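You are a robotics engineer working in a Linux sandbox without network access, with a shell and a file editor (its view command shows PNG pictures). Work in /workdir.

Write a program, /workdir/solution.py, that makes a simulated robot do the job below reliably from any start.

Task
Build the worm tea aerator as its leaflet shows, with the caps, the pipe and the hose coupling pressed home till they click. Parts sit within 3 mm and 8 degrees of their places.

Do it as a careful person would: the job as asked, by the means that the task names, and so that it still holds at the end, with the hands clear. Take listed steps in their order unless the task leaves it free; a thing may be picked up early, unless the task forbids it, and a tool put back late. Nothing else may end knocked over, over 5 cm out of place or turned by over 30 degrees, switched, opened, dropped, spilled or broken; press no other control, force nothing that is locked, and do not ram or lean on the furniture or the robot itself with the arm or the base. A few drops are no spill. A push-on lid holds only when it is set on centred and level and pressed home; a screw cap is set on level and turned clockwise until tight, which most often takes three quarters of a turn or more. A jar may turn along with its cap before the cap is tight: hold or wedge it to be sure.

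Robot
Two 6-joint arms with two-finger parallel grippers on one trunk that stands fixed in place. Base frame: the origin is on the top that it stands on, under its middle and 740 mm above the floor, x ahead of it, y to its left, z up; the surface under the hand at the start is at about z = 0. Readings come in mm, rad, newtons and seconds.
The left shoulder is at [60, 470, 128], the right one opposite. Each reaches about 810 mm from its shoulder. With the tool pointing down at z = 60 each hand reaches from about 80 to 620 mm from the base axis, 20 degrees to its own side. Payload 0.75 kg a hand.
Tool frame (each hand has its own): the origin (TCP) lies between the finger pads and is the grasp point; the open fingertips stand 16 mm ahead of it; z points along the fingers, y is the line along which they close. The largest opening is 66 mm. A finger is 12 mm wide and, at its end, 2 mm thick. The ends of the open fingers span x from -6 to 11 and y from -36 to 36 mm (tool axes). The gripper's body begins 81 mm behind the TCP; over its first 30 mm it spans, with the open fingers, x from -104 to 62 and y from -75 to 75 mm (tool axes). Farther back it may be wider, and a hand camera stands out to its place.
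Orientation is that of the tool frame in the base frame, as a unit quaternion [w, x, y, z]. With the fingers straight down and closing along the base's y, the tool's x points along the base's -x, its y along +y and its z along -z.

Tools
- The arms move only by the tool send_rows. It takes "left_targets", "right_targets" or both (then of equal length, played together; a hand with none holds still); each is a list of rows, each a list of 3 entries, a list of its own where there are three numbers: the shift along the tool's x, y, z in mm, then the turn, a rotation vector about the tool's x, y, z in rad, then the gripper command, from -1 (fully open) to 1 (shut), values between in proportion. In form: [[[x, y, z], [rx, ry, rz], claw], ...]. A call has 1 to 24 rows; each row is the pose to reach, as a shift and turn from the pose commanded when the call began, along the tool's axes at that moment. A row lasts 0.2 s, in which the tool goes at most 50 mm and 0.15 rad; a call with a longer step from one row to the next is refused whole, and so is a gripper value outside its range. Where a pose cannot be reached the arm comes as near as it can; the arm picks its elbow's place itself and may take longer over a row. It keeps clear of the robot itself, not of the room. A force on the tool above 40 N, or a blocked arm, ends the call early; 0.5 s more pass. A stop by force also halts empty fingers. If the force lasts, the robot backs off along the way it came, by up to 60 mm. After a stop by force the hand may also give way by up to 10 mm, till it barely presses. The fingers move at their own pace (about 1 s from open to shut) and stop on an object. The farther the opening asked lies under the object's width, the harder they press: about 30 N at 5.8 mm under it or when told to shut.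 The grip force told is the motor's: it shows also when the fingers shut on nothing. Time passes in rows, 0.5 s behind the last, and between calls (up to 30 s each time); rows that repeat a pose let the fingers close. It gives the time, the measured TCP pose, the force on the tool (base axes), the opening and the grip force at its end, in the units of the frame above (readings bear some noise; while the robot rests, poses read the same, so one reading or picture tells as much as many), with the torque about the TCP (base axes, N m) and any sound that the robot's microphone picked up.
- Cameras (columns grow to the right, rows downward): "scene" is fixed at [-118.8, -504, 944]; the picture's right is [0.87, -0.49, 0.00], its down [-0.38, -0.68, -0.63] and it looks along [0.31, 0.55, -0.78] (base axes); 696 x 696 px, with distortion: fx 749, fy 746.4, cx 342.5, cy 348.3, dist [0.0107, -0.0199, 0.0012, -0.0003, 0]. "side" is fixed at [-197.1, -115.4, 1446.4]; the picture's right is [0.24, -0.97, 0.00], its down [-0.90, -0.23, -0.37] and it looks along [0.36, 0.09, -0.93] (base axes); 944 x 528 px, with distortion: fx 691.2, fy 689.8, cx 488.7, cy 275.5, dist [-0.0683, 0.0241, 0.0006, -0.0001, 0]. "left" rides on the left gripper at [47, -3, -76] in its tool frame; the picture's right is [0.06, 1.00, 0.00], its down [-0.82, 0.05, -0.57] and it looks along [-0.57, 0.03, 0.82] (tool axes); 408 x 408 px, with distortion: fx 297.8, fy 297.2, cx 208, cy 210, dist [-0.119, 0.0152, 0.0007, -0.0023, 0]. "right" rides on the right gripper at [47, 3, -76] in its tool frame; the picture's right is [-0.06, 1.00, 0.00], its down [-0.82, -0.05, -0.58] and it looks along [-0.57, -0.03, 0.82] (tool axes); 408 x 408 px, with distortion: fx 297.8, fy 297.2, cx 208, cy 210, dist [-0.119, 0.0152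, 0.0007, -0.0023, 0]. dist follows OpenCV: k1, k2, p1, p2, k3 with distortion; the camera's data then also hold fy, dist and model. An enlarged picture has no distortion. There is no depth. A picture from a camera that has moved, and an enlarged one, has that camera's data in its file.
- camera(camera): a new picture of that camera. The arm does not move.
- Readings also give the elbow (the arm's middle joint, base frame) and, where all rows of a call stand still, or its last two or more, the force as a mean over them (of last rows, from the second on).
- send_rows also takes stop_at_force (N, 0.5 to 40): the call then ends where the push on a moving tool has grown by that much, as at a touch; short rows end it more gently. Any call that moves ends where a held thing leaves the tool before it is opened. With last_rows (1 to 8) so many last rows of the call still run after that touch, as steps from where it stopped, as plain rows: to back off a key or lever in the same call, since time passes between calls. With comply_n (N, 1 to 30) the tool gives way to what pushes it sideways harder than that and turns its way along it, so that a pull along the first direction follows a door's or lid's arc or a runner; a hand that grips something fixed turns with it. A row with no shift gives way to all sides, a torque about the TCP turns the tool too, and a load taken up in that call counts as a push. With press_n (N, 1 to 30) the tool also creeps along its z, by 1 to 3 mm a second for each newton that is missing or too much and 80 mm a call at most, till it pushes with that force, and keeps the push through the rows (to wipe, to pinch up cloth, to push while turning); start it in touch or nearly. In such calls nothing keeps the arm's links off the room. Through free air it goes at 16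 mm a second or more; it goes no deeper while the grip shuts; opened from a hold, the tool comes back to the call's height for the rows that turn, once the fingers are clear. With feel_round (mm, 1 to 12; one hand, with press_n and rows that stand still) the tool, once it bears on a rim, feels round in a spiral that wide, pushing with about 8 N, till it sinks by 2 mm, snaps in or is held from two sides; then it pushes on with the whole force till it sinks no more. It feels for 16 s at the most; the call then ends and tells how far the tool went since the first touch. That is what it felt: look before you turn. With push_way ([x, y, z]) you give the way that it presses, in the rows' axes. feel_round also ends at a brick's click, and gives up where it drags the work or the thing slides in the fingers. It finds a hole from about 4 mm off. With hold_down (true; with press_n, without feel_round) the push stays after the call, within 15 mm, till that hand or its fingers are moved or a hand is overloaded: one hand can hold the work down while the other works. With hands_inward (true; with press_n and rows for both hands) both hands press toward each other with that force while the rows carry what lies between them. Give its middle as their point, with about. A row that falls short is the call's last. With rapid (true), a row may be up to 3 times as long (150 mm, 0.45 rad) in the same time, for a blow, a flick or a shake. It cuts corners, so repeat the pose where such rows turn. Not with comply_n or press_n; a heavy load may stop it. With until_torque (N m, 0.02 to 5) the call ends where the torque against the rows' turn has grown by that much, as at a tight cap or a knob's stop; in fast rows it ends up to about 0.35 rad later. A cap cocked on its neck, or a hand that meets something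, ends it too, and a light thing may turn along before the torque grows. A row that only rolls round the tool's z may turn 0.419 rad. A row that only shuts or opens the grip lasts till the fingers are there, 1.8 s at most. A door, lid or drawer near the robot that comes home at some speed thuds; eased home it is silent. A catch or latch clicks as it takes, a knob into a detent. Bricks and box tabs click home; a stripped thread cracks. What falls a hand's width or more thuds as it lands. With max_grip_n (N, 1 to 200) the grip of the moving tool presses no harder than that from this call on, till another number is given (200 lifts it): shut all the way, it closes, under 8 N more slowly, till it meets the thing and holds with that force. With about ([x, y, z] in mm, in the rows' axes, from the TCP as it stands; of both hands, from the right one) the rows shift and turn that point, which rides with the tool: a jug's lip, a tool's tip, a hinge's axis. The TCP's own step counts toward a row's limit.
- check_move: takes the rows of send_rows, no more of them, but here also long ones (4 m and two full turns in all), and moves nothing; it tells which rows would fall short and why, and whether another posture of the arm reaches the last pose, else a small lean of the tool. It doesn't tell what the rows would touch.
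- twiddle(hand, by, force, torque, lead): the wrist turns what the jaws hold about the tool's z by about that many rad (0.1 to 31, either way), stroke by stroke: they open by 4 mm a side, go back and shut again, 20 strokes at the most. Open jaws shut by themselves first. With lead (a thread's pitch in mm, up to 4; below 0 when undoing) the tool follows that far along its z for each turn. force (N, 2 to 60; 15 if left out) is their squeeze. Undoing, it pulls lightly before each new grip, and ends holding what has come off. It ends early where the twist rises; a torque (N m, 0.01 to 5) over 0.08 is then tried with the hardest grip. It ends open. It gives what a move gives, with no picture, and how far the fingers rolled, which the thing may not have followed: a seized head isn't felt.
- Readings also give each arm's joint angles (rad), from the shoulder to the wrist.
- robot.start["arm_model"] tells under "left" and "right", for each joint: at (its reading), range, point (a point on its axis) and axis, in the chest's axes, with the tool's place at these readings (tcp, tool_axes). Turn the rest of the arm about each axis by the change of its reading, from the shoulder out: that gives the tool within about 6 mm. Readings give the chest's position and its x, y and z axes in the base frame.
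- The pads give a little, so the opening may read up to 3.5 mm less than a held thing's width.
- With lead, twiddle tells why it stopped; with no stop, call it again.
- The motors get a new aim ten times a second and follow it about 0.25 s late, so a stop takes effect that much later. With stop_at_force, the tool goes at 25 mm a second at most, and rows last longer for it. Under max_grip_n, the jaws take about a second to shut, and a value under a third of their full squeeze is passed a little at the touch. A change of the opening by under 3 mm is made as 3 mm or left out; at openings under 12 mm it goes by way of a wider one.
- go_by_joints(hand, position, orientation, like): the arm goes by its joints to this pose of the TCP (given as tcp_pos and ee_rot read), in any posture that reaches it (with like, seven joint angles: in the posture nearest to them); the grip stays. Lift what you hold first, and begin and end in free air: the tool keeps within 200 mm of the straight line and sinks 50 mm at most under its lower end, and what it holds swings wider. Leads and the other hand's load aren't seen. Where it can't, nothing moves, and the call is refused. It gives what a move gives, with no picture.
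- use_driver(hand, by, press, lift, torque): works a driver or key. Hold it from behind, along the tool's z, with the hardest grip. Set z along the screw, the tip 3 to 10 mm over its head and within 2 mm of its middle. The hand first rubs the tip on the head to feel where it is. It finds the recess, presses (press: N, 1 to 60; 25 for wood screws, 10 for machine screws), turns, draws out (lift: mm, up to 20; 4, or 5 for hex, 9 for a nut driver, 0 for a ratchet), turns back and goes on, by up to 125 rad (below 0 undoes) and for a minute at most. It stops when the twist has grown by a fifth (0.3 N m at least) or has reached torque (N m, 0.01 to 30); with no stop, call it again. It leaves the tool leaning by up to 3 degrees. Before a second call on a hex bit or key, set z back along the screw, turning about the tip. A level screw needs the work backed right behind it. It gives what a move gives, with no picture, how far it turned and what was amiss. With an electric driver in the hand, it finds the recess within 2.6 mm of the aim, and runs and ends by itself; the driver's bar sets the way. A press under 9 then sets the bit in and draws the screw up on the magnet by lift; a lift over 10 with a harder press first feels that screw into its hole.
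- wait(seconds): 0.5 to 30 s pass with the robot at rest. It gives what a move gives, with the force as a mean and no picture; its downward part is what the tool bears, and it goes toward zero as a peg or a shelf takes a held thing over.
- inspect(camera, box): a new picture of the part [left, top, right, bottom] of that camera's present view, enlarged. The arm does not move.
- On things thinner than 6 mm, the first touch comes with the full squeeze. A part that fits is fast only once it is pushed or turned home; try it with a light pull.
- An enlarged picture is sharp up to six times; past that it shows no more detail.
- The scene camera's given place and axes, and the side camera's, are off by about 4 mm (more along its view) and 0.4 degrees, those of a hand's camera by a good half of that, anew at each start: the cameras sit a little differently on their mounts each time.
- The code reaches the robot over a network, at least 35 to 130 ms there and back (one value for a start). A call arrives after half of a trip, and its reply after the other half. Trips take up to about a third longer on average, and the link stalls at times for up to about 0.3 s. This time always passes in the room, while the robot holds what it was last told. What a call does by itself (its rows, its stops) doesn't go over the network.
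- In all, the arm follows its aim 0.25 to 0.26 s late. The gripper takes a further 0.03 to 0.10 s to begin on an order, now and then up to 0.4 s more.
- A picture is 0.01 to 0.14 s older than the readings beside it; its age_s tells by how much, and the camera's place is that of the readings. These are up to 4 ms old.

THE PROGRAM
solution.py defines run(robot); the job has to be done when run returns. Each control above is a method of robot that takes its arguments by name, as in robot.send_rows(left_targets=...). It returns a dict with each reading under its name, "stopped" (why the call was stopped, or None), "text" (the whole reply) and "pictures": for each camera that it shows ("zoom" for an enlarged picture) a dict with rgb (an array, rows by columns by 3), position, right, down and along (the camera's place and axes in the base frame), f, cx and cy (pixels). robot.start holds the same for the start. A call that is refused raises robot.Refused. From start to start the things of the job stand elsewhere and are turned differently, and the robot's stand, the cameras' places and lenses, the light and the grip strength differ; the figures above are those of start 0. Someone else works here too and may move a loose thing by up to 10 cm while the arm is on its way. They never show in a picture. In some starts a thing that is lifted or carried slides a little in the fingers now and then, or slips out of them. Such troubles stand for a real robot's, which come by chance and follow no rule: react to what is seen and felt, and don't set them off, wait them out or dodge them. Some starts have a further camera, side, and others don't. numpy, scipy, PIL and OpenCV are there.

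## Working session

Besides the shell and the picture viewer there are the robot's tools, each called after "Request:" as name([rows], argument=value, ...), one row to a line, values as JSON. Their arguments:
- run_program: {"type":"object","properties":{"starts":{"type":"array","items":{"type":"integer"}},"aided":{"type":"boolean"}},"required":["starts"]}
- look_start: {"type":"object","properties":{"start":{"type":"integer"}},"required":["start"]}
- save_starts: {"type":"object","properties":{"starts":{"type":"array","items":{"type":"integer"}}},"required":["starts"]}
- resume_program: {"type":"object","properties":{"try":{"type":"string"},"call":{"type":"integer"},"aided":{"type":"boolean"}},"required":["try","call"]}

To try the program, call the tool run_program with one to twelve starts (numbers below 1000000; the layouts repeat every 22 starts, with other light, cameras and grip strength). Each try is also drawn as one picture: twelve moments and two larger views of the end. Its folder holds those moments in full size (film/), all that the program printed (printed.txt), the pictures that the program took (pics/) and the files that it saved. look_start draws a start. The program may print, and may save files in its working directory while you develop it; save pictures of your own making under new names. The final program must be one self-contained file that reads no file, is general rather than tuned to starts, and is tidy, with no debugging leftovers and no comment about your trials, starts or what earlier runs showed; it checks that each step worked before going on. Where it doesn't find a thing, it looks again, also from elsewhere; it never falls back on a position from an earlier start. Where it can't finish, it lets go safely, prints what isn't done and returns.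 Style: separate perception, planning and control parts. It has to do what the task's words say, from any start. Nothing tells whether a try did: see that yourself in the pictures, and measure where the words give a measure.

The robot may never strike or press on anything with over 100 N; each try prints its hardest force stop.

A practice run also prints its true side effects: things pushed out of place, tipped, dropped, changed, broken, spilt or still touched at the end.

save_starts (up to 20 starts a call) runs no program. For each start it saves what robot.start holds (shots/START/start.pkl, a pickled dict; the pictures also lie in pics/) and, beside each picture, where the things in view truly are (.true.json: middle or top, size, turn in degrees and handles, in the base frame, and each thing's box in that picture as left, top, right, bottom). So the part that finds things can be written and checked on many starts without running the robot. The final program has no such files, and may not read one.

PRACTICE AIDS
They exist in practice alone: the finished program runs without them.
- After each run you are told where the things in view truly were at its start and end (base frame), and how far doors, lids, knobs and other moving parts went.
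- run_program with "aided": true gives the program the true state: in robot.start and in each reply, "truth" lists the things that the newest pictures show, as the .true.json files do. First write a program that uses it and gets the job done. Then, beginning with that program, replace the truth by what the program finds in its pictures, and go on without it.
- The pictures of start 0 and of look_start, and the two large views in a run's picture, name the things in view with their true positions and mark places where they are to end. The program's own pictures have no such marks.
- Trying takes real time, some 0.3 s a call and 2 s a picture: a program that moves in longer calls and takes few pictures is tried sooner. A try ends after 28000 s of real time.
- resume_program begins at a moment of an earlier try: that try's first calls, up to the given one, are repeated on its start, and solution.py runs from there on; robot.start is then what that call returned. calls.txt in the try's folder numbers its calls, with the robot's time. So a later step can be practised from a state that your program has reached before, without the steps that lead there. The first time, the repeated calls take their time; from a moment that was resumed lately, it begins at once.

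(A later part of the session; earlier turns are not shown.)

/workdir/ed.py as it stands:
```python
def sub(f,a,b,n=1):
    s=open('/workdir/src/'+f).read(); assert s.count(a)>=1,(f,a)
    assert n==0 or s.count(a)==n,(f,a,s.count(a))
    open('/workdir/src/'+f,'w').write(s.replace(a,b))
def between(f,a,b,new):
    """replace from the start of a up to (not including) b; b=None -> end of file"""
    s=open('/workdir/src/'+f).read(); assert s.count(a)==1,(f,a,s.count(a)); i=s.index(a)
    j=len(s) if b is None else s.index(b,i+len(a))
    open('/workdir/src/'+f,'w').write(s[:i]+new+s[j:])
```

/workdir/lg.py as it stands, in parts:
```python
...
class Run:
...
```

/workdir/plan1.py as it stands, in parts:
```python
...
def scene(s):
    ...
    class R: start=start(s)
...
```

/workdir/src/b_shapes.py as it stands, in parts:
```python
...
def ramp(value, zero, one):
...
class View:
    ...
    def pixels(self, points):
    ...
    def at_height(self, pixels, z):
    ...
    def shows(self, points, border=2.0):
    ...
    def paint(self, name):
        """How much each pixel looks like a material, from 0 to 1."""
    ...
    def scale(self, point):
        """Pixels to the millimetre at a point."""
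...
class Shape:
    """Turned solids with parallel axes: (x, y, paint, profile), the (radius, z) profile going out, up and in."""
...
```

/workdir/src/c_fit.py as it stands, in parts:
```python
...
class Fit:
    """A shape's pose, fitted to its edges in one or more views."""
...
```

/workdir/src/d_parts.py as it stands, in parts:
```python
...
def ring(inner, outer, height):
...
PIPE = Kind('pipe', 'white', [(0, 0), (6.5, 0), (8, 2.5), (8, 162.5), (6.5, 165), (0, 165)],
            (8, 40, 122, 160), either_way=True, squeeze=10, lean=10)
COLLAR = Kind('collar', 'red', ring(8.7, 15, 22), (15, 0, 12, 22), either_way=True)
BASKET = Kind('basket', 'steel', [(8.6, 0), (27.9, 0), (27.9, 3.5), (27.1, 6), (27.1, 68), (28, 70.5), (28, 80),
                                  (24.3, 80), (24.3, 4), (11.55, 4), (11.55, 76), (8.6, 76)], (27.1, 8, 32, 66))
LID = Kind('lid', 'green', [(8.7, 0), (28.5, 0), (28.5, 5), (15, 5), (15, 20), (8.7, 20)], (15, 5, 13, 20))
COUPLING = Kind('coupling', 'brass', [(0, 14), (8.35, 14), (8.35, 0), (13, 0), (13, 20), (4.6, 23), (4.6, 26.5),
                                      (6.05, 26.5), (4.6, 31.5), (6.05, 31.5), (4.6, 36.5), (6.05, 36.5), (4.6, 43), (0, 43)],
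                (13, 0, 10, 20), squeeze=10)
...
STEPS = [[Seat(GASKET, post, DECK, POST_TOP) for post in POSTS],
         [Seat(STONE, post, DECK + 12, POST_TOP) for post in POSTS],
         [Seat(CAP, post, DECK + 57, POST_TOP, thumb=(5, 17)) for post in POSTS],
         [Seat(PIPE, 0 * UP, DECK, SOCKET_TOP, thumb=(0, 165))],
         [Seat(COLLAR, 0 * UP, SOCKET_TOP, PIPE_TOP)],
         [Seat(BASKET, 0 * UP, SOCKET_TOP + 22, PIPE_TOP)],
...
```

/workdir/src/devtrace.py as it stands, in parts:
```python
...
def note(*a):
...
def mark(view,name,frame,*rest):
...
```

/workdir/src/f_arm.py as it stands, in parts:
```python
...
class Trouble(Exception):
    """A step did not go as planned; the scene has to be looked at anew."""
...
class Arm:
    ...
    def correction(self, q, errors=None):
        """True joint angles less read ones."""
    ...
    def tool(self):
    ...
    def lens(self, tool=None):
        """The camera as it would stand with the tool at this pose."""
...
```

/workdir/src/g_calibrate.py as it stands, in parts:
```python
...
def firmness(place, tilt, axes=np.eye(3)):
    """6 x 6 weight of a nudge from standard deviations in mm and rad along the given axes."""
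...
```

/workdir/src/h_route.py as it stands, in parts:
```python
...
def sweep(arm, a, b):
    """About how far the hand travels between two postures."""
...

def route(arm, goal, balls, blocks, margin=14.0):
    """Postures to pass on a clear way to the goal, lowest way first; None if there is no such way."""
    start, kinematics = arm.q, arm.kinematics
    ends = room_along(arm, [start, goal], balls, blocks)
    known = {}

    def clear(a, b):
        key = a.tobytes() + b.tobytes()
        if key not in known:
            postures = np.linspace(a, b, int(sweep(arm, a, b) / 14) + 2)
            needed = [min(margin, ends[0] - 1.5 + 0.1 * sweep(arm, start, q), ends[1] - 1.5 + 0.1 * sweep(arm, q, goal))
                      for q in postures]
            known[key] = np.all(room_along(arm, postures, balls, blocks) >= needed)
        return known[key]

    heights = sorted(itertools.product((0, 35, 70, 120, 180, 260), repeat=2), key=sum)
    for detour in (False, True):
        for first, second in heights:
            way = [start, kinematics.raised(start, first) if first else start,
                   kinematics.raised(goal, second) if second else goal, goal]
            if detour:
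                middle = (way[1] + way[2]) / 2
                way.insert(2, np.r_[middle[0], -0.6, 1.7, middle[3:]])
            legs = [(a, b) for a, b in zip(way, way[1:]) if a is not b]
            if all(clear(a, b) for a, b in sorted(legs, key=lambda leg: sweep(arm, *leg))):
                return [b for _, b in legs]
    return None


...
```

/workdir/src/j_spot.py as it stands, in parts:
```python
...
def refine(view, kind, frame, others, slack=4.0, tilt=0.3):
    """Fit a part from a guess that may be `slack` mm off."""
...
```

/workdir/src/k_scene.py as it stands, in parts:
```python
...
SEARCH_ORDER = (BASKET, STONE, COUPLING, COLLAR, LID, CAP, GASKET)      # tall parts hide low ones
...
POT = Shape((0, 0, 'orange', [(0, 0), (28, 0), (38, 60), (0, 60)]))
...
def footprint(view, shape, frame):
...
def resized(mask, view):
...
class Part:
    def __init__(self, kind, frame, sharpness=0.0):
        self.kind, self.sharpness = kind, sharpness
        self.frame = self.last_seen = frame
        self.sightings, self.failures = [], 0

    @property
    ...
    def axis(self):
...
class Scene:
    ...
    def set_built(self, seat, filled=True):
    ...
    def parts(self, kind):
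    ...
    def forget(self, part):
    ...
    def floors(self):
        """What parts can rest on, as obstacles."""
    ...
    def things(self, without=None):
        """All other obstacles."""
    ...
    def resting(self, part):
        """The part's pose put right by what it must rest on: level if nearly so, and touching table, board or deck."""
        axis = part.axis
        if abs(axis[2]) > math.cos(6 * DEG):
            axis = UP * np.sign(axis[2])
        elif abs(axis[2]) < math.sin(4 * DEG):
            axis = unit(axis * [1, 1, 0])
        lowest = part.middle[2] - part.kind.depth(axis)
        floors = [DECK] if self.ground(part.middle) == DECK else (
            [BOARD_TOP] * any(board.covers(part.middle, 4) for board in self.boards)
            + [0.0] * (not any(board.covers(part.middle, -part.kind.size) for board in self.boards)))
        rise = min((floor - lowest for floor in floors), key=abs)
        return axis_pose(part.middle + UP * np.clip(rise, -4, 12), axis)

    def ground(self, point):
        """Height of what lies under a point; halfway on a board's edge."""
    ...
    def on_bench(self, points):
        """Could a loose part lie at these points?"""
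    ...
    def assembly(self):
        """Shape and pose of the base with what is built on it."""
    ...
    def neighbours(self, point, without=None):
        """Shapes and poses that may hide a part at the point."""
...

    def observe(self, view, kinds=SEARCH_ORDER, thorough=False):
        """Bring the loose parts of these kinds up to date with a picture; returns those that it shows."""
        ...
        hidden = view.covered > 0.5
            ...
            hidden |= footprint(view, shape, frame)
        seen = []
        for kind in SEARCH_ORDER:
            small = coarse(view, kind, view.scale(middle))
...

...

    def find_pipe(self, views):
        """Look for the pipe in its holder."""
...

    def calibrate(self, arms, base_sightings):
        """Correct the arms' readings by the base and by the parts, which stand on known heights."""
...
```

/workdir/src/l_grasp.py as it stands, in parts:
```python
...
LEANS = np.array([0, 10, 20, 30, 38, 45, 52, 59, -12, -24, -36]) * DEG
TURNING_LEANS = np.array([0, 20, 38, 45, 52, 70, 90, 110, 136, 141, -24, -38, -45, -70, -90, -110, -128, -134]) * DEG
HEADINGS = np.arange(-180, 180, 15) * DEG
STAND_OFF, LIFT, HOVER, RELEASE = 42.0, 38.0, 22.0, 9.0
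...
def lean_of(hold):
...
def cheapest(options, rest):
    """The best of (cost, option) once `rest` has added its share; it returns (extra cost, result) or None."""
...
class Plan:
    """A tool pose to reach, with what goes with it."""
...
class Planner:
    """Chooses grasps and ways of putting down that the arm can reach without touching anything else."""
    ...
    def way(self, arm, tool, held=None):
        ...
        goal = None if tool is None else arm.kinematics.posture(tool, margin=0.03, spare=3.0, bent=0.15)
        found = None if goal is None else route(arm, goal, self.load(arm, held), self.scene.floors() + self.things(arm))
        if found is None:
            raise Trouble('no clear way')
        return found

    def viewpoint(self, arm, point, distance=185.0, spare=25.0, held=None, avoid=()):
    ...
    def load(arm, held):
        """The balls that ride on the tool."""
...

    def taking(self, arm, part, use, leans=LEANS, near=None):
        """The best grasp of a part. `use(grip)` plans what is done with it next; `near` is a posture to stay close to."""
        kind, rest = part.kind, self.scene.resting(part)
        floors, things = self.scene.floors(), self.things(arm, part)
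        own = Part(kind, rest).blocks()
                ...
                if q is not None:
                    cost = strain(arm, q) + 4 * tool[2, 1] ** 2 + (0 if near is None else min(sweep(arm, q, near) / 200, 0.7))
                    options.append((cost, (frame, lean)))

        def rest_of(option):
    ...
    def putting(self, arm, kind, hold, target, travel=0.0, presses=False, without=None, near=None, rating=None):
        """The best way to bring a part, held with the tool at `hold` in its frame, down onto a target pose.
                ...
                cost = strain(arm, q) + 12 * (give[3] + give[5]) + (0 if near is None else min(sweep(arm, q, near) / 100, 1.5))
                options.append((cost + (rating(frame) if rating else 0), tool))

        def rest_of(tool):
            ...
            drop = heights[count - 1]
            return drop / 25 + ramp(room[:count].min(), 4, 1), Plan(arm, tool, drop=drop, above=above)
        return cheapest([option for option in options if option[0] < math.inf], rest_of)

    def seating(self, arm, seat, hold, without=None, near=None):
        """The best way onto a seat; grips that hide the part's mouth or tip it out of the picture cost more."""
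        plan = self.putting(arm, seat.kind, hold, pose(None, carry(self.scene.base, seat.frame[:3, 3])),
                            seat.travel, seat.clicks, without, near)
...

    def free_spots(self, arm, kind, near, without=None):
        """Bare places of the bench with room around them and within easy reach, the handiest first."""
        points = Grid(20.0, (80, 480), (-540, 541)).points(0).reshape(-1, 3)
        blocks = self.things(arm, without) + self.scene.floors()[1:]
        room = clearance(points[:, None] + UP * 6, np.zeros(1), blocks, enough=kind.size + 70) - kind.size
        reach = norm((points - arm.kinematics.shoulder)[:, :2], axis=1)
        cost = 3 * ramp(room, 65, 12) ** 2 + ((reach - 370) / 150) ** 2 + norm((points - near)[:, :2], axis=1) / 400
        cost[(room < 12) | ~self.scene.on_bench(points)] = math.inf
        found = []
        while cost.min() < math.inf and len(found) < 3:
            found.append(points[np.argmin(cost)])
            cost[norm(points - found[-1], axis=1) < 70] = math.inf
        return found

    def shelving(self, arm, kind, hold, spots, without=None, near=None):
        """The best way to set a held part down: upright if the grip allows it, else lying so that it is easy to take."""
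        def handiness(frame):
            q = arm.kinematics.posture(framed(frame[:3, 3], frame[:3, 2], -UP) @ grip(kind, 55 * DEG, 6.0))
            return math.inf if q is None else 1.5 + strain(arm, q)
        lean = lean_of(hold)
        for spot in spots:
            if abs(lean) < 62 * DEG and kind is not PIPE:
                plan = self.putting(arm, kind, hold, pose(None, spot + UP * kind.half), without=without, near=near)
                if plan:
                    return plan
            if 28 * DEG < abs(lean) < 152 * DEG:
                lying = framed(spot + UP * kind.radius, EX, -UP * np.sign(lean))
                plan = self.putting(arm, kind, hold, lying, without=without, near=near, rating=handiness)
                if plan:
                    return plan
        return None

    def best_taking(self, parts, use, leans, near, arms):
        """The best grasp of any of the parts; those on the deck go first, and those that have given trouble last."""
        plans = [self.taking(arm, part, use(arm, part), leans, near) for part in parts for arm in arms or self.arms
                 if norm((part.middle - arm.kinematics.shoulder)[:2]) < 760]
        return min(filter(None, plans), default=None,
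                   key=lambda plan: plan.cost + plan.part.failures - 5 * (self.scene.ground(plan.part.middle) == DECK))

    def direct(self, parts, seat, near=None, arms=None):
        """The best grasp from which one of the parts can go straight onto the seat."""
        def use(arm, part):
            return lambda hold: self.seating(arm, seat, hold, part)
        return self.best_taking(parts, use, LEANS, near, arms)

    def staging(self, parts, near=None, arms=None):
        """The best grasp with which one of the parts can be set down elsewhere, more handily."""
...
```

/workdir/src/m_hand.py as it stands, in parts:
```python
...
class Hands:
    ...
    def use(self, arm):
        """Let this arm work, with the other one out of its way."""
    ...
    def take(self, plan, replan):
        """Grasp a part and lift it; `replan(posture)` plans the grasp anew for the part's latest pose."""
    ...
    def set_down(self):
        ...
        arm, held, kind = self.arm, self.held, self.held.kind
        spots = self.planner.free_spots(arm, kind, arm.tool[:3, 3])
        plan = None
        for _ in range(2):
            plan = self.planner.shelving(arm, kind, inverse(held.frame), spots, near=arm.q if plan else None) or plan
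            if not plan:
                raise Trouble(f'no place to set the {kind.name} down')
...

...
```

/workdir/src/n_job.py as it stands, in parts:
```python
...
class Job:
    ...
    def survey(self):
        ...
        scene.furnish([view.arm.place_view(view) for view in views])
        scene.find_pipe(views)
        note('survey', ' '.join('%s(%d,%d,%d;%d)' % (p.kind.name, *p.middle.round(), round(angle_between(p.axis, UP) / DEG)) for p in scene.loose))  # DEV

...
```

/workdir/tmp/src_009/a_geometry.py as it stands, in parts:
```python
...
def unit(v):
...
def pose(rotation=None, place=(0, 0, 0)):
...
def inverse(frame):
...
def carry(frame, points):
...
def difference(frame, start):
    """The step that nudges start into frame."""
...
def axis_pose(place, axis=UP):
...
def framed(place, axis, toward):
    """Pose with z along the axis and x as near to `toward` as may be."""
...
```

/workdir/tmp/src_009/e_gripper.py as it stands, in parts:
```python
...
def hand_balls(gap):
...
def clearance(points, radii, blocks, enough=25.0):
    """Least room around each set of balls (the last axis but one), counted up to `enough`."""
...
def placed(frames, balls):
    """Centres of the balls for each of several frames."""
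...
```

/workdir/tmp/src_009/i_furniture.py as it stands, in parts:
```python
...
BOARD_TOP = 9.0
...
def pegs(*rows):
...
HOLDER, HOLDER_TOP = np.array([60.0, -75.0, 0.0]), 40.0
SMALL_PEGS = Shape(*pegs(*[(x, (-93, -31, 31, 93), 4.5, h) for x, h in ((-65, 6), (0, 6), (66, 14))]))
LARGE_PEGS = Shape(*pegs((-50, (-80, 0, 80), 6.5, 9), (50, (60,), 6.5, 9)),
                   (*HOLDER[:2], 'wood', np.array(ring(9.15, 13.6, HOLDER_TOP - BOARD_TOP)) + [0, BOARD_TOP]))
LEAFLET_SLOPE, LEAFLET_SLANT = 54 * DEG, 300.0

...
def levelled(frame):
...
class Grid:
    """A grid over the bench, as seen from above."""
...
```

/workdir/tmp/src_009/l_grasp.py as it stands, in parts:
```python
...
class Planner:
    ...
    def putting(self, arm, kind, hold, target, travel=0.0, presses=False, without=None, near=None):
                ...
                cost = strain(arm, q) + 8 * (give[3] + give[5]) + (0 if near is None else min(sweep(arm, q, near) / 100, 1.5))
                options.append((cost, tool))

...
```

View /workdir/tmp/m.png

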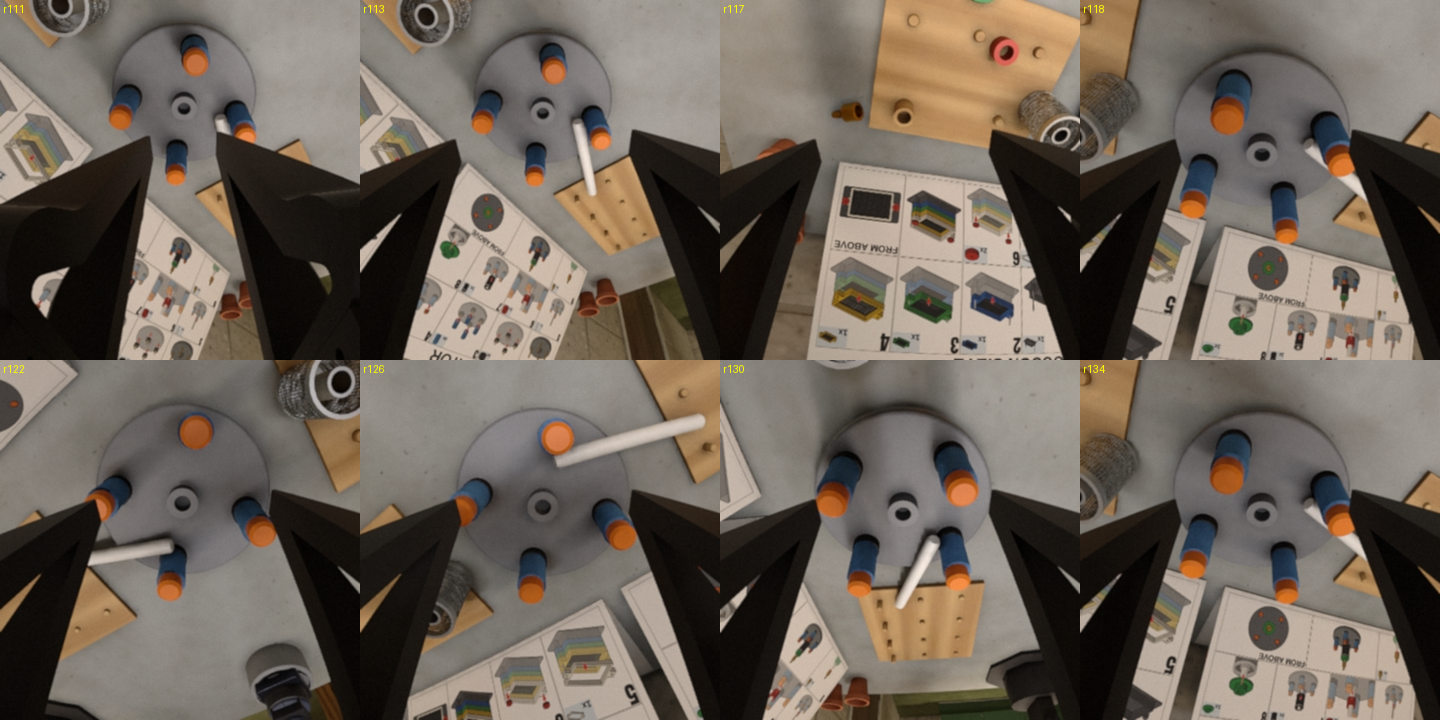

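```bash
cd /workdir && python3 - <<'EOF'
from ed import *
sub('d_parts.py','squeeze=10, lean=10)','squeeze=10, lean=0)')
# ---- pipe finder
s=open('src/j_spot.py').read()
s+='''

def fallen_pipes(view, free, scale, ground):
    """Guesses at a lying pipe, one from each end of each long, pale bar among the free pixels."""
    light = view.tone.min(2)
    around = cv2.morphologyEx(light, cv2.MORPH_OPEN, cv2.getStructuringElement(cv2.MORPH_ELLIPSE, (int(26 * scale) | 1,) * 2))
    pale = (free & (light > 1.12 * around) & (light > 0.9 * np.median(light[free])) & (view.paint('grey') > 0.3)).astype(np.uint8)
    pale = cv2.morphologyEx(pale, cv2.MORPH_OPEN, np.ones((max(int(4 * scale), 2),) * 2, np.uint8))
    for contour in cv2.findContours(pale, cv2.RETR_EXTERNAL, cv2.CHAIN_APPROX_NONE)[0]:
        corners = cv2.boxPoints(cv2.minAreaRect(contour))
        corners = np.roll(corners, int(norm(corners[0] - corners[1]) > norm(corners[1] - corners[2])), 0)
        ends = view.at_height([corners[:2].mean(0), corners[2:].mean(0)], 20.0)
        ends = [view.at_height(view.pixels(end), ground(end) + PIPE.radius)[0] for end in ends]
        if 70 < norm(ends[0] - ends[1]) < 200 and norm(corners[0] - corners[1]) < 28 * scale:
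            for end, other in (ends, ends[::-1]):
                yield axis_pose(end + unit(other - end) * PIPE.half, other - end)
'''
open('src/j_spot.py','w').write(s)
between('k_scene.py','    def observe(self','        seen = []\n','''    def outlook(self, view):
        """Of a picture: the pixels that show the bench nearby, those that are hidden, and the spot in its middle."""
        grid = np.stack(np.meshgrid(np.arange(4, view.width, 8), np.arange(4, view.height, 8)), -1)
        spots = view.at_height(grid, 12.0).reshape(*grid.shape[:2], 3)
        near = self.on_bench(spots) & (norm(spots - view.eye, axis=-1) < 1.35 * view.eye[2] + 40)
        hidden = view.covered > 0.5
        for shape, frame in (self.assembly() + [(POT, pose(None, pot)) for pot in self.pots]
                             + [(PIPE_HOLDER, board.frame) for board in self.boards if board.pegs is LARGE_PEGS]):
            hidden |= footprint(view, shape, frame)
        return resized(near, view), hidden, spots[len(spots) // 2, spots.shape[1] // 2]

    def observe(self, view, kinds=SEARCH_ORDER, thorough=False):
        """Bring the loose parts of these kinds up to date with a picture; returns those that it shows."""
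        near, hidden, middle = self.outlook(view)
''')
between('k_scene.py','    def find_pipe(self','    def calibrate(self','''    def find_pipe(self, views, expected=False):
        """Look for the pipe in its holder, where it may be `expected` even if it hardly shows; else for a fallen one."""
        for board in self.boards:
            if board.pegs is LARGE_PEGS and not self.parts(PIPE):
                frame = pose(None, carry(board.frame, HOLDER + UP * (BOARD_TOP + PIPE.half)))
                fit = Fit(views, PIPE.shape, frame, (6, 4, 3, 2), (frame, firmness([4, 4, 1], 0.03)),
                          self.neighbours(frame[:3, 3]))
                note('   pipe', fit.score, fit.count, difference(fit.frame, frame) * [1, 1, 1, 57, 57, 57])  # DEV
                if expected or fit.score > 0.45 and fit.count > 30:
                    self.loose.append(Part(PIPE, fit.frame))
        for view in views:
            near, hidden, middle = self.outlook(view)
            if self.parts(PIPE) or not (near & ~hidden).any():
                continue
            fits = [refine(view, PIPE, guess, self.neighbours(guess[:3, 3]), slack=7.0, tilt=0.12)
                    for guess in fallen_pipes(view, near & ~hidden, view.scale(middle), self.ground)]
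            fits = [fit for fit in fits if fit.count > 60 * view.scale(fit.frame[:3, 3]) and 2 < fit.frame[2, 3] < 110]
            for fit in fits: mark(view, 'pipe', fit.frame, fit.even_score, fit.score, fit.count)  # DEV
            fit = max(fits, key=lambda fit: fit.even_score, default=None)
            if fit and fit.even_score > 0.65:
                self.loose.append(Part(PIPE, fit.frame))

''')
sub('k_scene.py',"np.clip(rise, -4, 12), axis)","np.clip(rise, -4, 3 if part.kind is PIPE else 12), axis)")
sub('k_scene.py',"        self.sightings, self.failures = [], 0\n","        self.sightings, self.failures, self.failed_grasps = [], 0, []\n")
sub('i_furniture.py','''LARGE_PEGS = Shape(*pegs((-50, (-80, 0, 80), 6.5, 9), (50, (60,), 6.5, 9)),
                   (*HOLDER[:2], 'wood', np.array(ring(9.15, 13.6, HOLDER_TOP - BOARD_TOP)) + [0, BOARD_TOP]))
''','''HOLDER_SOLID = (*HOLDER[:2], 'wood', np.array(ring(9.15, 13.6, HOLDER_TOP - BOARD_TOP)) + [0, BOARD_TOP])
LARGE_PEGS, PIPE_HOLDER = Shape(*pegs((-50, (-80, 0, 80), 6.5, 9), (50, (60,), 6.5, 9)), HOLDER_SOLID), Shape(HOLDER_SOLID)
''')
sub('n_job.py','scene.find_pipe(views)','scene.find_pipe(views, expected=True)')
EOF
cat > tmp/p4.py <<'EOF'
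import sys; sys.path.insert(0,'/workdir')
from lg import *
from plan1 import scene
sc,arms=scene(2); R=Run('013_start2')
for st in STEPS[0]+STEPS[1]+STEPS[2]: sc.set_built(st)
sc.base=levelled([m for m in R.view(111).marks if m[0]=='base'][0][1])
sc.loose=[p for p in sc.loose if p.kind in(BASKET,LID,COLLAR,COUPLING)]
for i in list(range(111,135)):
    v=R.view(i); sc.loose=[p for p in sc.loose if p.kind is not PIPE]; v.index=0; LOG['views']=[dict(marks=[])]
    t=time.time(); sc.find_pipe([v]); print(i,[(p.middle.round(),p.axis.round(2)) for p in sc.parts(PIPE)],[np.round(m[2:],2) for m in LOG['views'][0]['marks']],'%.1f'%(time.time()-t))
EOF
python3 tmp/p4.py
```

```text
111 [] [array([ 0.56,  0.56, 48.  ]), array([ 0.54,  0.54, 64.  ])] 0.0
112 [(array([324.,  75.,  26.]), array([-0.32, -0.93,  0.16]))] [array([ 0.6 ,  0.68, 91.  ]), array([ 0.81,  0.89, 69.  ])] 0.0
113 [(array([325.,  79.,  22.]), array([-0.34, -0.93,  0.16]))] [array([ 0.68,  0.76, 69.  ]), array([ 0.85,  0.87, 69.  ]), array([ 0.55,  0.55, 48.  ]), array([ 0.59,  0.59, 56.  ])] 0.1
114 [(array([324.,  83.,  21.]), array([-0.34, -0.93,  0.15]))] [array([ 0.67,  0.71, 86.  ]), array([ 0.88,  0.88, 76.  ])] 0.1
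115 [] [] 0.0
116 [] [array([ 0.36,  0.36, 68.  ]), array([ 0.31,  0.31, 68.  ])] 0.1
117 [] [] 0.0
118 [] [array([ 0.39,  0.39, 55.  ])] 0.1
119 [] [] 0.0
120 [] [array([ 0.51,  0.53, 68.  ]), array([ 0.45,  0.47, 74.  ])] 0.1
121 [] [array([ 0.52,  0.54, 64.  ]), array([ 0.47,  0.48, 70.  ])] 0.0
122 [] [array([ 0.47,  0.6 , 79.  ])] 0.1
123 [] [] 0.0
124 [] [array([ 0.52,  0.54, 68.  ]), array([ 0.48,  0.49, 73.  ])] 0.1
125 [] [] 0.0
126 [(array([324.,  76.,  19.]), array([-0.32, -0.94,  0.1 ]))] [array([ 0.48,  0.51, 79.  ]), array([ 0.54,  0.56, 80.  ]), array([  0.86,   0.91, 102.  ]), array([  0.87,   0.92, 102.  ])] 0.1
127 [] [] 0.0
128 [] [array([ 0.37,  0.38, 68.  ]), array([ 0.3 ,  0.31, 74.  ])] 0.1
129 [] [] 0.0
130 [(array([324.,  82.,  23.]), array([-0.34, -0.93,  0.15]))] [array([ 0.7 ,  0.72, 84.  ]), array([ 0.86,  0.86, 76.  ])] 0.1
131 [] [] 0.0
132 [] [array([ 0.36,  0.36, 68.  ]), array([ 0.27,  0.28, 74.  ])] 0.1
133 [] [array([ 0.39,  0.41, 62.  ])] 0.0
134 [] [array([ 0.39,  0.4 , 53.  ])] 0.1
```

```bash
cd /workdir && python3 - <<'EOF'
from ed import *
sub('k_scene.py','fit.even_score > 0.65','fit.even_score > 0.7')
# ---- planner
sub('l_grasp.py','''        found = None if goal is None else route(arm, goal, self.load(arm, held), self.scene.floors() + self.things(arm))
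        if found is None:
            raise Trouble('no clear way')
        return found
''','''        for margin in () if goal is None else (14.0, 7.0, 3.0):
            found = route(arm, goal, self.load(arm, held), self.scene.floors() + self.things(arm), margin)
            if found:
                return found
        raise Trouble('no clear way')
''')
sub('h_route.py','def route(arm, goal, balls, blocks, margin=14.0):','def route(arm, goal, balls, blocks, margin):')
sub('l_grasp.py','def taking(self, arm, part, use, leans=LEANS, near=None):','def taking(self, arm, part, use, leans=LEANS, near=None, without=None):')
sub('l_grasp.py','floors, things = self.scene.floors(), self.things(arm, part)','floors, things = self.scene.floors(), self.things(arm, without or part)')
sub('l_grasp.py','''min(sweep(arm, q, near) / 200, 0.7))
''','''min(sweep(arm, q, near) / 200, 0.7))
                    cost += sum(1.5 * ramp(norm(difference(tool, other)[3:]), 0.7, 0.2) for other in part.failed_grasps)
''')
sub('l_grasp.py','''        """The best way onto a seat; grips that hide the part's mouth or tip it out of the picture cost more."""
''','''        """The best way onto a seat, with the part's mouth in the picture."""
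        if not arm.lens(hold).shows(seat.kind.mouth, 30):
            return None
''')
between('l_grasp.py','    def free_spots(','    def best_taking(','''    def free_spots(self, arm, kind, near, without=None):
        """Bare places of the bench with room around and above them and within easy reach, the handiest first."""
        points = Grid(20.0, (80, 480), (-540, 541)).points(0).reshape(-1, 3)
        blocks = self.things(arm, without) + self.scene.floors()[1:]
        room = clearance(points[:, None] + UP * 6, np.zeros(1), blocks, enough=kind.radius + 70) - kind.radius
        headroom = clearance(points[:, None] + UP * 110, np.zeros(1), self.things(arm, without), enough=150.0)
        reach = norm((points - arm.kinematics.shoulder)[:, :2], axis=1)
        cost = (3 * ramp(room, 65, 12) ** 2 + 2 * ramp(headroom, 150, 60) + ((reach - 370) / 150) ** 2
                + norm((points - near)[:, :2], axis=1) / 400)
        cost[(room < 12) | ~self.scene.on_bench(points)] = math.inf
        found = []
        while cost.min() < math.inf and len(found) < 3:
            found.append(points[np.argmin(cost)])
            cost[norm(points - found[-1], axis=1) < 70] = math.inf
        return found

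    def shelving(self, arm, kind, near, without=None):
        """A function that plans how to set a held part down near a point: upright, or else lying and easy to take."""
        spots, known = self.free_spots(arm, kind, near, without), {}

        def handiness(frame):
            key = (frame[:3, 2:] * 50).round().tobytes()
            if key not in known:
                plan = self.taking(arm, Part(kind, frame), lambda hold: Plan(arm, hold), RAISING_LEANS, without=without)
                known[key] = 1.5 + plan.cost if plan else math.inf
            return known[key]

        def plan_for(hold, posture=None):
            lean, plans = lean_of(hold), []
            for spot in spots:
                if abs(lean) < 62 * DEG:
                    plans.append(self.putting(arm, kind, hold, pose(None, spot + UP * kind.half), without=without, near=posture))
                if 28 * DEG < abs(lean) < 152 * DEG and kind is not PIPE and not any(plans):
                    lying = framed(spot + UP * kind.radius, EX, -UP * np.sign(lean))
                    plans.append(self.putting(arm, kind, hold, lying, without=without, near=posture, rating=handiness))
            return min(filter(None, plans), key=lambda plan: plan.cost + 0.15 * plans.index(plan), default=None)
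        return plan_for

''')
sub('l_grasp.py','''        def use(arm, part):
            spots = self.free_spots(arm, part.kind, part.middle, part)
            return lambda hold: self.shelving(arm, part.kind, hold, spots, part)
        return self.best_taking(parts, use, TURNING_LEANS, near, arms)
''','''        return self.best_taking(parts, lambda arm, part: self.shelving(arm, part.kind, part.middle, part), TURNING_LEANS, near, arms)
''')
sub('l_grasp.py','HEADINGS = np','RAISING_LEANS = np.array([45, 52]) * DEG\nHEADINGS = np')
# rating is evaluated lazily
sub('l_grasp.py',"options.append((cost + (rating(frame) if rating else 0), tool))","options.append((cost, tool))")
sub('l_grasp.py',"""            return drop / 25 + ramp(room[:count].min(), 4, 1), Plan(arm, tool, drop=drop, above=above)
        return cheapest([option for option in options if option[0] < math.inf], rest_of)
""","""            extra = drop / 25 + ramp(room[:count].min(), 4, 1) + (rating(tool @ inverse(hold)) if rating else 0)
            return extra < math.inf and (extra, Plan(arm, tool, drop=drop, above=above))
        return cheapest(options, rest_of)
""")
# ---- hands
sub('m_hand.py','''        spots = self.planner.free_spots(arm, kind, arm.tool[:3, 3])
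        plan = None
        for _ in range(2):
            plan = self.planner.shelving(arm, kind, inverse(held.frame), spots, near=arm.q if plan else None) or plan
''','''        shelving, plan = self.planner.shelving(arm, kind, arm.tool[:3, 3]), None
        for _ in range(2):
            plan = shelving(inverse(held.frame), arm.q if plan else None) or plan
''')
EOF
cat > tmp/q2.py <<'EOF'
import sys; sys.path.insert(0,'/workdir')
from plan1 import *
for s in map(int,sys.argv[1:]):
    sc,arms=scene(s); P=Planner(sc,arms)
    for st in STEPS[0]+STEPS[1]: sc.set_built(st)
    sc.loose=[p for p in sc.loose if p.kind not in(GASKET,STONE)]
    for c in [p for p in sc.parts(CAP) if p.axis[2]<-.5]:
        t=time.time(); pl=P.staging([c])
        if not pl: print(s,'none',c.middle); continue
        t1=time.time()-t; sh=P.shelving(pl.arm,CAP,c.middle,c)(pl.grip); fr=sh.tool@inverse(pl.grip)
        c2=Part(CAP,fr); sc.forget(c); sc.loose.append(c2)
        o=[P.direct([c2],st) for st in STEPS[2]]
        print(s,'%.1fs'%t1,c.middle.round(),pl.arm.side,'lean %d cost %.1f'%(pl.lean/DEG,pl.cost),'->',fr[:3,3].round(),fr[:3,2].round(1),['%s%d %.1f'%(p.arm.side[0],round(p.lean/DEG),p.cost) if p else None for p in o])
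EOF
python3 tmp/q2.py 2 6 8 15 18
```

```text
2 3.0s [173. 144.   9.] right lean -134 cost 3.3 -> [ 140. -180.   12.] [-1.  0.  0.] ['r45 2.0', 'r45 3.1', 'r45 3.5', 'r45 3.3']
6 1.7s [251. 404.   8.] left lean 136 cost 3.2 -> [320. 440.  12.] [-0.1 -1.  -0. ] ['l52 4.0', 'l52 4.2', 'l52 3.7', 'l52 3.4']
8 2.9s [173. 211.   9.] left lean 136 cost 3.3 -> [120. 200.  12.] [-1.  -0.2  0. ] ['l45 2.1', 'l45 3.1', 'l45 1.8', 'l45 1.4']
15 3.3s [172. 121.   9.] left lean 136 cost 3.3 -> [100. 180.  12.] [-1.  -0.1  0. ] ['l45 1.7', 'l45 2.1', 'l45 1.3', 'l45 1.0']
18 3.0s [172. 209.   8.] left lean 136 cost 3.3 -> [ 80. 200.  12.] [1.  0.1 0. ] ['l52 4.0', 'l52 4.2', 'l52 3.7', 'l52 3.4']
```

```bash
cd /workdir && python3 plan1.py 0 1 2 3 6 7 8 10 13 14 15 18 | cut -c1-420
```

```text
0 28s gask: l l10 c0.3 d0, l l10 c0.3 d0, l l10 c0.3 d0, l l0 c0.6 d0 | ston: l l20 c0.2 d0, l l10 c0.2 d0, l l10 c0.2 d0, l l10 c0.2 d0 | cap: l l10 c0.6 d0, l l10 c0.7 d0, l l-12 c1.5 d0, l l-12 c2.1 d0 | pipe: r l-24 c2.6 d0 | coll: r l30 c0.8 d13 | bask: l l38 c0.5 d0 | lid: r l30 c0.6 d0 | coup: NONE(90)
1 28s gask: l l30 c0.4 d0, l l20 c0.2 d0, l l20 c0.2 d0, l l20 c0.3 d0 | ston: l l30 c0.2 d0, l l20 c0.0 d0, l l20 c0.2 d0, l l52 c5.0 d0 | cap: r l30 c0.5 d0, l l20 c0.7 d0, l l10 c0.6 d0, l l10 c0.7 d0 | pipe: r l-24 c1.9 d0 | coll: r l30 c1.0 d13 | bask: r l30 c0.2 d0 | lid: r l30 c0.6 d0 | coup: r l45 c1.2 d0
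2 25s gask: l l30 c0.4 d0, l l20 c0.1 d0, l l10 c0.3 d0, l l10 c0.4 d0 | ston: l l38 c0.7 d0, l l20 c0.2 d0, l l20 c0.1 d0, l l10 c0.2 d0 | cap: l l30 c1.0 d0, l l20 c0.7 d0, l l10 c0.7 d0, NONE(178) | pipe: r l10 c0.1 d0 | coll: r l30 c1.2 d13 | bask: NONE(177) | lid: r l10 c0.6 d0 | coup: NONE()
3 28s gask: l l20 c0.1 d0, l l10 c0.3 d0, l l10 c0.3 d0, l l20 c0.4 d0 | ston: l l20 c0.1 d0, l l20 c0.1 d0, l l10 c0.2 d0, NONE(87) | cap: r l20 c0.5 d0, l l10 c0.6 d0, l l0 c1.0 d0, l l30 c1.4 d0 | pipe: r l10 c1.2 d0 | coll: r l30 c0.7 d13 | bask: r l30 c0.4 d0 | lid: r l20 c0.7 d0 | coup: r l45 c0.6 d0
6 20s gask: l l30 c0.1 d0, l l20 c0.2 d0, r l20 c0.2 d0, l l20 c0.2 d0 | ston: l l30 c0.4 d0, l l20 c0.2 d0, l l10 c0.2 d0, l l20 c0.2 d0 | cap: l l30 c1.0 d0, l l20 c0.8 d0, l l20 c1.1 d0, NONE(177) | pipe: r l10 c0.1 d0 | coll: r l30 c1.2 d13 | bask: r l30 c0.4 d0 | lid: r l20 c0.6 d0 | coup: r l52 c2.3 d0
7 25s gask: l l30 c0.2 d0, l l20 c0.1 d0, l l10 c0.3 d0, l l10 c0.3 d0 | ston: l l38 c0.7 d0, l l20 c0.2 d0, l l10 c0.2 d0, l l52 c2.9 d0 | cap: r l20 c0.5 d0, l l20 c0.8 d0, l l10 c0.7 d0, l l10 c0.7 d0 | pipe: r l10 c0.1 d0 | coll: r l30 c1.2 d13 | bask: r l30 c0.4 d0 | lid: r l10 c0.5 d0 | coup: r l45 c0.9 d0
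8 30s gask: l l30 c0.6 d0, l l20 c0.3 d0, l l10 c0.3 d0, l l20 c1.1 d0 | ston: l l30 c0.4 d0, l l20 c0.2 d0, l l52 c2.4 d0, l l45 c3.7 d0 | cap: r l20 c0.5 d0, l l20 c0.6 d0, l l10 c0.7 d0, NONE(179) | pipe: r l10 c0.1 d0 | coll: r l30 c1.2 d13 | bask: r l30 c0.4 d0 | lid: r l20 c0.3 d0 | coup: NONE(89)
10 53s gask: l l20 c0.3 d0, r l30 c0.2 d0, l l10 c0.3 d0, l l10 c0.3 d0 | ston: l l20 c0.0 d0, l l10 c0.2 d0, l l10 c0.2 d0, l l52 c3.3 d0 | cap: r l30 c0.5 d0, l l10 c0.7 d0, l l10 c0.8 d0, NONE(0) | pipe: r l10 c0.1 d0 | coll: r l52 c4.8 d20 | bask: NONE(168) | lid: r l20 c0.4 d0 | coup: r l45 c0.4 d0
13 30s gask: l l30 c0.3 d0, l l20 c0.2 d0, l l20 c0.3 d0, l l10 c0.4 d0 | ston: l l30 c0.3 d0, l l20 c0.1 d0, l l20 c0.1 d0, l l10 c0.2 d0 | cap: l l30 c1.0 d0, l l20 c0.8 d0, l l10 c0.6 d0, l l10 c0.7 d0 | pipe: r l-24 c1.9 d0 | coll: r l30 c0.8 d13 | bask: r l30 c0.3 d0 | lid: r l30 c0.6 d0 | coup: NONE(89)
14 28s gask: l l20 c0.1 d0, l l10 c0.3 d0, l l10 c0.4 d0, NONE(0,86) | ston: l l20 c0.0 d0, l l20 c0.1 d0, l l20 c0.1 d0, l l10 c0.2 d0 | cap: l l20 c0.7 d0, l l10 c0.6 d0, l l10 c0.6 d0, NONE(90) | pipe: r l-36 c2.6 d0 | coll: l l30 c1.2 d13 | bask: r l38 c0.7 d0 | lid: r l38 c0.8 d0 | coup: r l45 c3.1 d0
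15 32s gask: r l30 c0.6 d0, l l38 c0.3 d0, l l20 c0.2 d0, l l20 c0.3 d0 | ston: l l45 c0.5 d0, l l38 c0.6 d0, l l20 c0.4 d0, l l45 c2.0 d0 | cap: r l20 c0.5 d0, r l20 c0.6 d0, l l20 c0.7 d0, NONE(179) | pipe: r l0 c0.0 d0 | coll: r l30 c1.2 d13 | bask: r l30 c0.4 d0 | lid: r l0 c0.6 d0 | coup: r l38 c0.3 d0
18 23s gask: l l30 c0.5 d0, l l20 c0.2 d0, l l10 c0.3 d0, l l20 c0.3 d0 | ston: r l30 c0.1 d0, l l20 c0.1 d0, l l10 c0.2 d0, l l52 c2.4 d0 | cap: r l20 c0.6 d0, l l20 c0.7 d0, l l10 c0.7 d0, NONE(178) | pipe: r l10 c0.1 d0 | coll: r l30 c1.2 d13 | bask: r l30 c0.4 d0 | lid: r l10 c0.3 d0 | coup: NONE(91)
```

```bash
cd /workdir && cat self4.py | head -60; ls runs/014*; head -c 1500 runs/014_start*/printed.txt; grep -B1 -A6 "take cap" runs/013_start10/trace.txt | grep -E "take|miss" | cut -c1-140; grep -m3 "out of reach" runs/013_start0/trace.txt | cut -c1-420
```

```text
import io,contextlib
with contextlib.redirect_stdout(io.StringIO()): from self2 import *
from scipy.optimize import differential_evolution
P=P[far]; y=Y[far]; R=np.hypot(P[...,0],P[...,1]); Z=P[...,2]; ang=np.arctan2(P[...,1],P[...,0]); Xa,Ya=P[...,0],np.abs(P[...,1])
def ext(a,top): b=Z-top; return np.hypot(np.maximum(a,0),np.maximum(b,0))+np.minimum(np.maximum(a,b),0)-B[:,3]
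def parts(v): return np.minimum(ext(np.maximum(np.maximum(Xa-v[0],Ya-v[1]),Xa*np.cos(v[2])+Ya*np.sin(v[2])-v[3]),v[4])-v[5]+v[6]*(B[:,2]>-10)+v[7]*(B[:,2]<-80),ext(R-20,93)-58)
def model(v): return parts(v).min(1)
r=differential_evolution(lambda v:np.logaddexp(0,model(v)*(2*y-1)/1.5).clip(0,6).sum(),[(70,120),(70,120),(.4,1.1),(70,130),(30,100),(0,40),(-8,8),(-15,15)],maxiter=45,popsize=7,seed=1,polish=False)
f=model(r.x); print(r.x.round(1),((f<0)!=y).sum()); print(np.sort(f[y==1])[-14:].round(),np.sort(f[y==0])[:14].round())
near=[]
for s in range(20):
    for t in truth(s):
        c=np.array(t['centre']); d=np.hypot(c[0]-60,abs(c[1])-470)
        if d<165 and t['name'] in('stone cap','rubber gasket','air stone','basket lid','spacer collar'): near.append((round(d),s,t['name'],round(math.degrees(math.atan2(abs(c[1])-470,c[0]-60))),t['tilt']))
print(sorted(near)[:14])
calls.txt
film
film.png
pics
printed.txt
self.pkl
solution.py
left hand would fall short: row 12 (row 12: the arm would meet the robot's body; short by 17.0 mm and 0.017 rad; no clear posture reaches the last pose from here; it does with the tool turned by [0.052, 0.227, 0.122] rad about the base axes)
left hand would fall short: row 12 (row 12: the arm would meet the robot's body; short by 44.0 mm and 0.052 rad; no clear posture reaches the last pose from here; it does with the tool turned by [0.436, 0.052, -0.279] rad about the base axes)
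right hand would fall short: row 6, 7, 8, 9, 10, 11, 12 (row 6: joint 6 at its end (1 is at the shoulder); short by 6.0 mm and 0.698 rad; another posture of the arm reaches the last pose)
right hand would fall short: row 5, 6, 7, 8, 9, 10, 11, 12 (row 5: joint 6 at its end (1 is at the shoulder); short by 11.0 mm and 0.838 rad; another posture of the arm reaches the last pose)
183.9576952457428
 509.6 c256 v77 take cap [173.29 168.44  18.03] [ 0.01 -0.    1.  ] left lean 20.00 cost 0.72
 532.4 c263 v79    grasp miss [-0.54  0.73 -0.31]
 532.4 c263 v79    grasp miss [-0.54  0.73 -0.31]
 559.6 c280 v82 take cap [191.76 239.58  17.88] [0.01 0.01 1.  ] left lean 10.00 cost 0.64
 578.6 c286 v84    grasp miss [-0.76 -0.49  0.2 ]
 578.6 c286 v84    grasp miss [-0.76 -0.49  0.2 ]
 606.0 c302 v87 take cap [150.71 294.59   9.12] [-0.    0.01  1.  ] left lean 10.00 cost 0.80
 626.0 c308 v89    grasp miss [ 0.91 -0.27  0.01]
 626.0 c308 v89    grasp miss [ 0.91 -0.27  0.01]
 654.8 c325 v92 take cap [176.66 440.9    8.52] [0.01 0.   1.  ] left lean -24.00 cost 2.68
 685.1 c334 v94    grasp miss [ 1.04 -0.33 -0.03]
 685.1 c334 v94    grasp miss [ 1.04 -0.33 -0.03]
 579.6 c309 v89    [left send_rows] left hand out of reach, approached as far as the arm can: row 3 (row 3: the arm would meet the robot's body; short by 4.0 mm and 0.0 rad)
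 581.0 c310 v89    [left send_rows] left hand out of reach, approached as far as the arm can: row 4 (row 4: the arm would meet the robot's body; short by 5.0 mm and 0.0 rad)
 582.2 c311 v89    [left send_rows] left hand out of reach, approached as far as the arm can: row 3 (row 3: the arm would meet the robot's body; short by 7.0 mm and 0.0 rad)
```

```bash
cd /workdir && cat self2.py | head -40; python3 self4.py 2>&1 | tail -4 | cut -c1-700; cat > tmp/q3.py <<'EOF'
import sys; sys.path.insert(0,'/workdir')
from plan1 import *
from lg import Run
for name,s,ts in (('013_start10',10,(680,690)),('013_start0',0,(575,584))):
    sc,arms=scene(s); R=Run(name); a=arms[0]; a.errors=R.L['arms']['left'][0]
    for c in R.L['calls']:
        if ts[0]<c['t']<ts[1] and c['side']=='left':
            q=c['read_q']; cm=c.get('commanded'); hb=hand_balls(c['gap'])
            f=lambda T: clearance(placed([T],hb),hb[:,3],ROBOT_BODY,60.)[0]
            print(name,c['t'],'true %.1f read %.1f cmd %.1f'%(f(a.kinematics.tool(q+a.correction(q))),f(a.kinematics.tool(q)),f(cm)),cm[:3,3])
EOF
python3 tmp/q3.py
```

```text
import io,contextlib
with contextlib.redirect_stdout(io.StringIO()): from self1 import *
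from scipy.optimize import minimize
X=[];Y=[]
for side,q,way,room,txt in D:
    m=re.search(r"\(row (\d+): the arm would meet the robot's body; short by ([\d.]+) mm",txt); K=A[side].kinematics
    if m:
        k=int(m[1])-1; X.append((side,way[k]));Y.append(1)
        if k: X.append((side,way[k-1]));Y.append(0)
    elif 'short' not in txt: X.append((side,q));Y.append(0)
Y=np.array(Y); T=np.array([A[s].kinematics.tool(q) for s,q in X]); sh=np.array([A[s].kinematics.shoulder for s,q in X]); Q=np.array([q for s,q in X])
far=np.hypot(T[:,0,3],T[:,1,3])>230
print(len(Y),Y.sum(),far.sum())
def d(p,top=128):
    P=np.einsum('nij,j->ni',T[:,:3,:3],np.array(p,float))+T[:,:3,3]-sh*[1,1,0]; return np.hypot(np.hypot(P[:,0],P[:,1]),np.maximum(P[:,2]-top,0))
def err(f):
    f=f[far]; y=Y[far]; o=np.argsort(f); e=np.cumsum(1-y[o])+(y.sum()-np.cumsum(y[o])); k=np.argmin(e); return e[k],f[o][k]
res=[]
for top in (40,80,128,170,220):
  for z in range(0,-260,-20):
    for x in (-40,-20,0,20): res.append((*err(d((x,0,z),top)),top,x,z))
for r in sorted(res)[:6]: print(r)
print('elbow',err(-Q[:,2]))
B=hand_balls(66); P=placed(T,B)-(sh*[1,1,0])[:,None]
for top in (80,128,165): print(top,err((np.hypot(np.hypot(P[...,0],P[...,1]),np.maximum(P[...,2]-top,0))-B[:,3]).min(1)))
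def model(v):
    top=v[0]
    return np.min([d((0,0,v[1]),top)-v[2],d((0,v[3],v[4]),top)-v[5],d((0,-v[3],v[4]),top)-v[5],d((v[6],0,v[7]),top)-v[8],d((v[9],0,v[10]),top)-v[11],d((0,0,v[12]),top)-v[13],
      d((0,v[14],v[15]),v[16])-v[17],d((0,-v[14],v[15]),v[16])-v[17]],0)
v0=np.array([128,-180,130,60,-95,110,-84,-112,120,53,-85,100,-120,130,36,0,30,130.])
r=minimize(lambda v:np.logaddexp(0,(model(v)*(2*Y-1))[far]/2).sum()+(((v-v0)/25)**2).sum(),v0,method='Powell'); print(r.x.round(),err(model(r.x)))
f=model(r.x); print(np.sort(f[far&(Y==1)])[-12:].round(),np.sort(f[far&(Y==0)])[:12].round())
[106.  100.1   0.9 109.3  84.9   2.2   2.8   2.4] 34
[ 0.  1.  1.  1.  2.  2.  2.  3.  3.  5.  5.  7.  9. 37.] [-8. -5. -4. -3. -3. -2. -2. -1. -1. -1. -1. -1. -1. -1.]
[(122, 10, 'stone cap', -12, 0), (131, 16, 'stone cap', -8, 0), (145, 0, 'stone cap', -14, 0), (158, 3, 'stone cap', -17, 0), (160, 0, 'stone cap', -32, 0)]
013_start10 680.5 true 3.0 read 6.8 cmd 6.8 [195.89 447.46  32.79]
013_start10 682.1 true 0.5 read 4.7 cmd 6.2 [195.11 447.62  32.59]
013_start10 685.1 true -2.4 read 1.7 cmd 1.8 [190.83 448.51  18.99]
013_start10 686.3 true -1.2 read 3.5 cmd 3.9 [190.83 448.51  18.99]
013_start10 689.8 true -1.8 read 2.9 cmd 5.5 [192.08 449.29  58.8 ]
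013_start0 576.5 true 9.5 read 12.0 cmd 12.7 [194.35 379.48  94.39]
013_start0 578.3 true -7.8 read -5.1 cmd -3.4 [191.77 379.77  61.85]
013_start0 579.6 true -11.2 read -8.8 cmd -13.6 [194.95 379.34  34.23]
013_start0 581.0 true -13.3 read -8.2 cmd -13.7 [194.86 380.21  33.36]
013_start0 582.2 true -15.2 read -10.3 cmd -14.1 [194.38 380.74  32.42]
013_start0 583.0 true -15.0 read -10.2 cmd -14.1 [194.28 381.61  31.56]
013_start0 583.8 true -14.9 read -10.1 cmd -14.1 [194.12 382.03  31.02]
```

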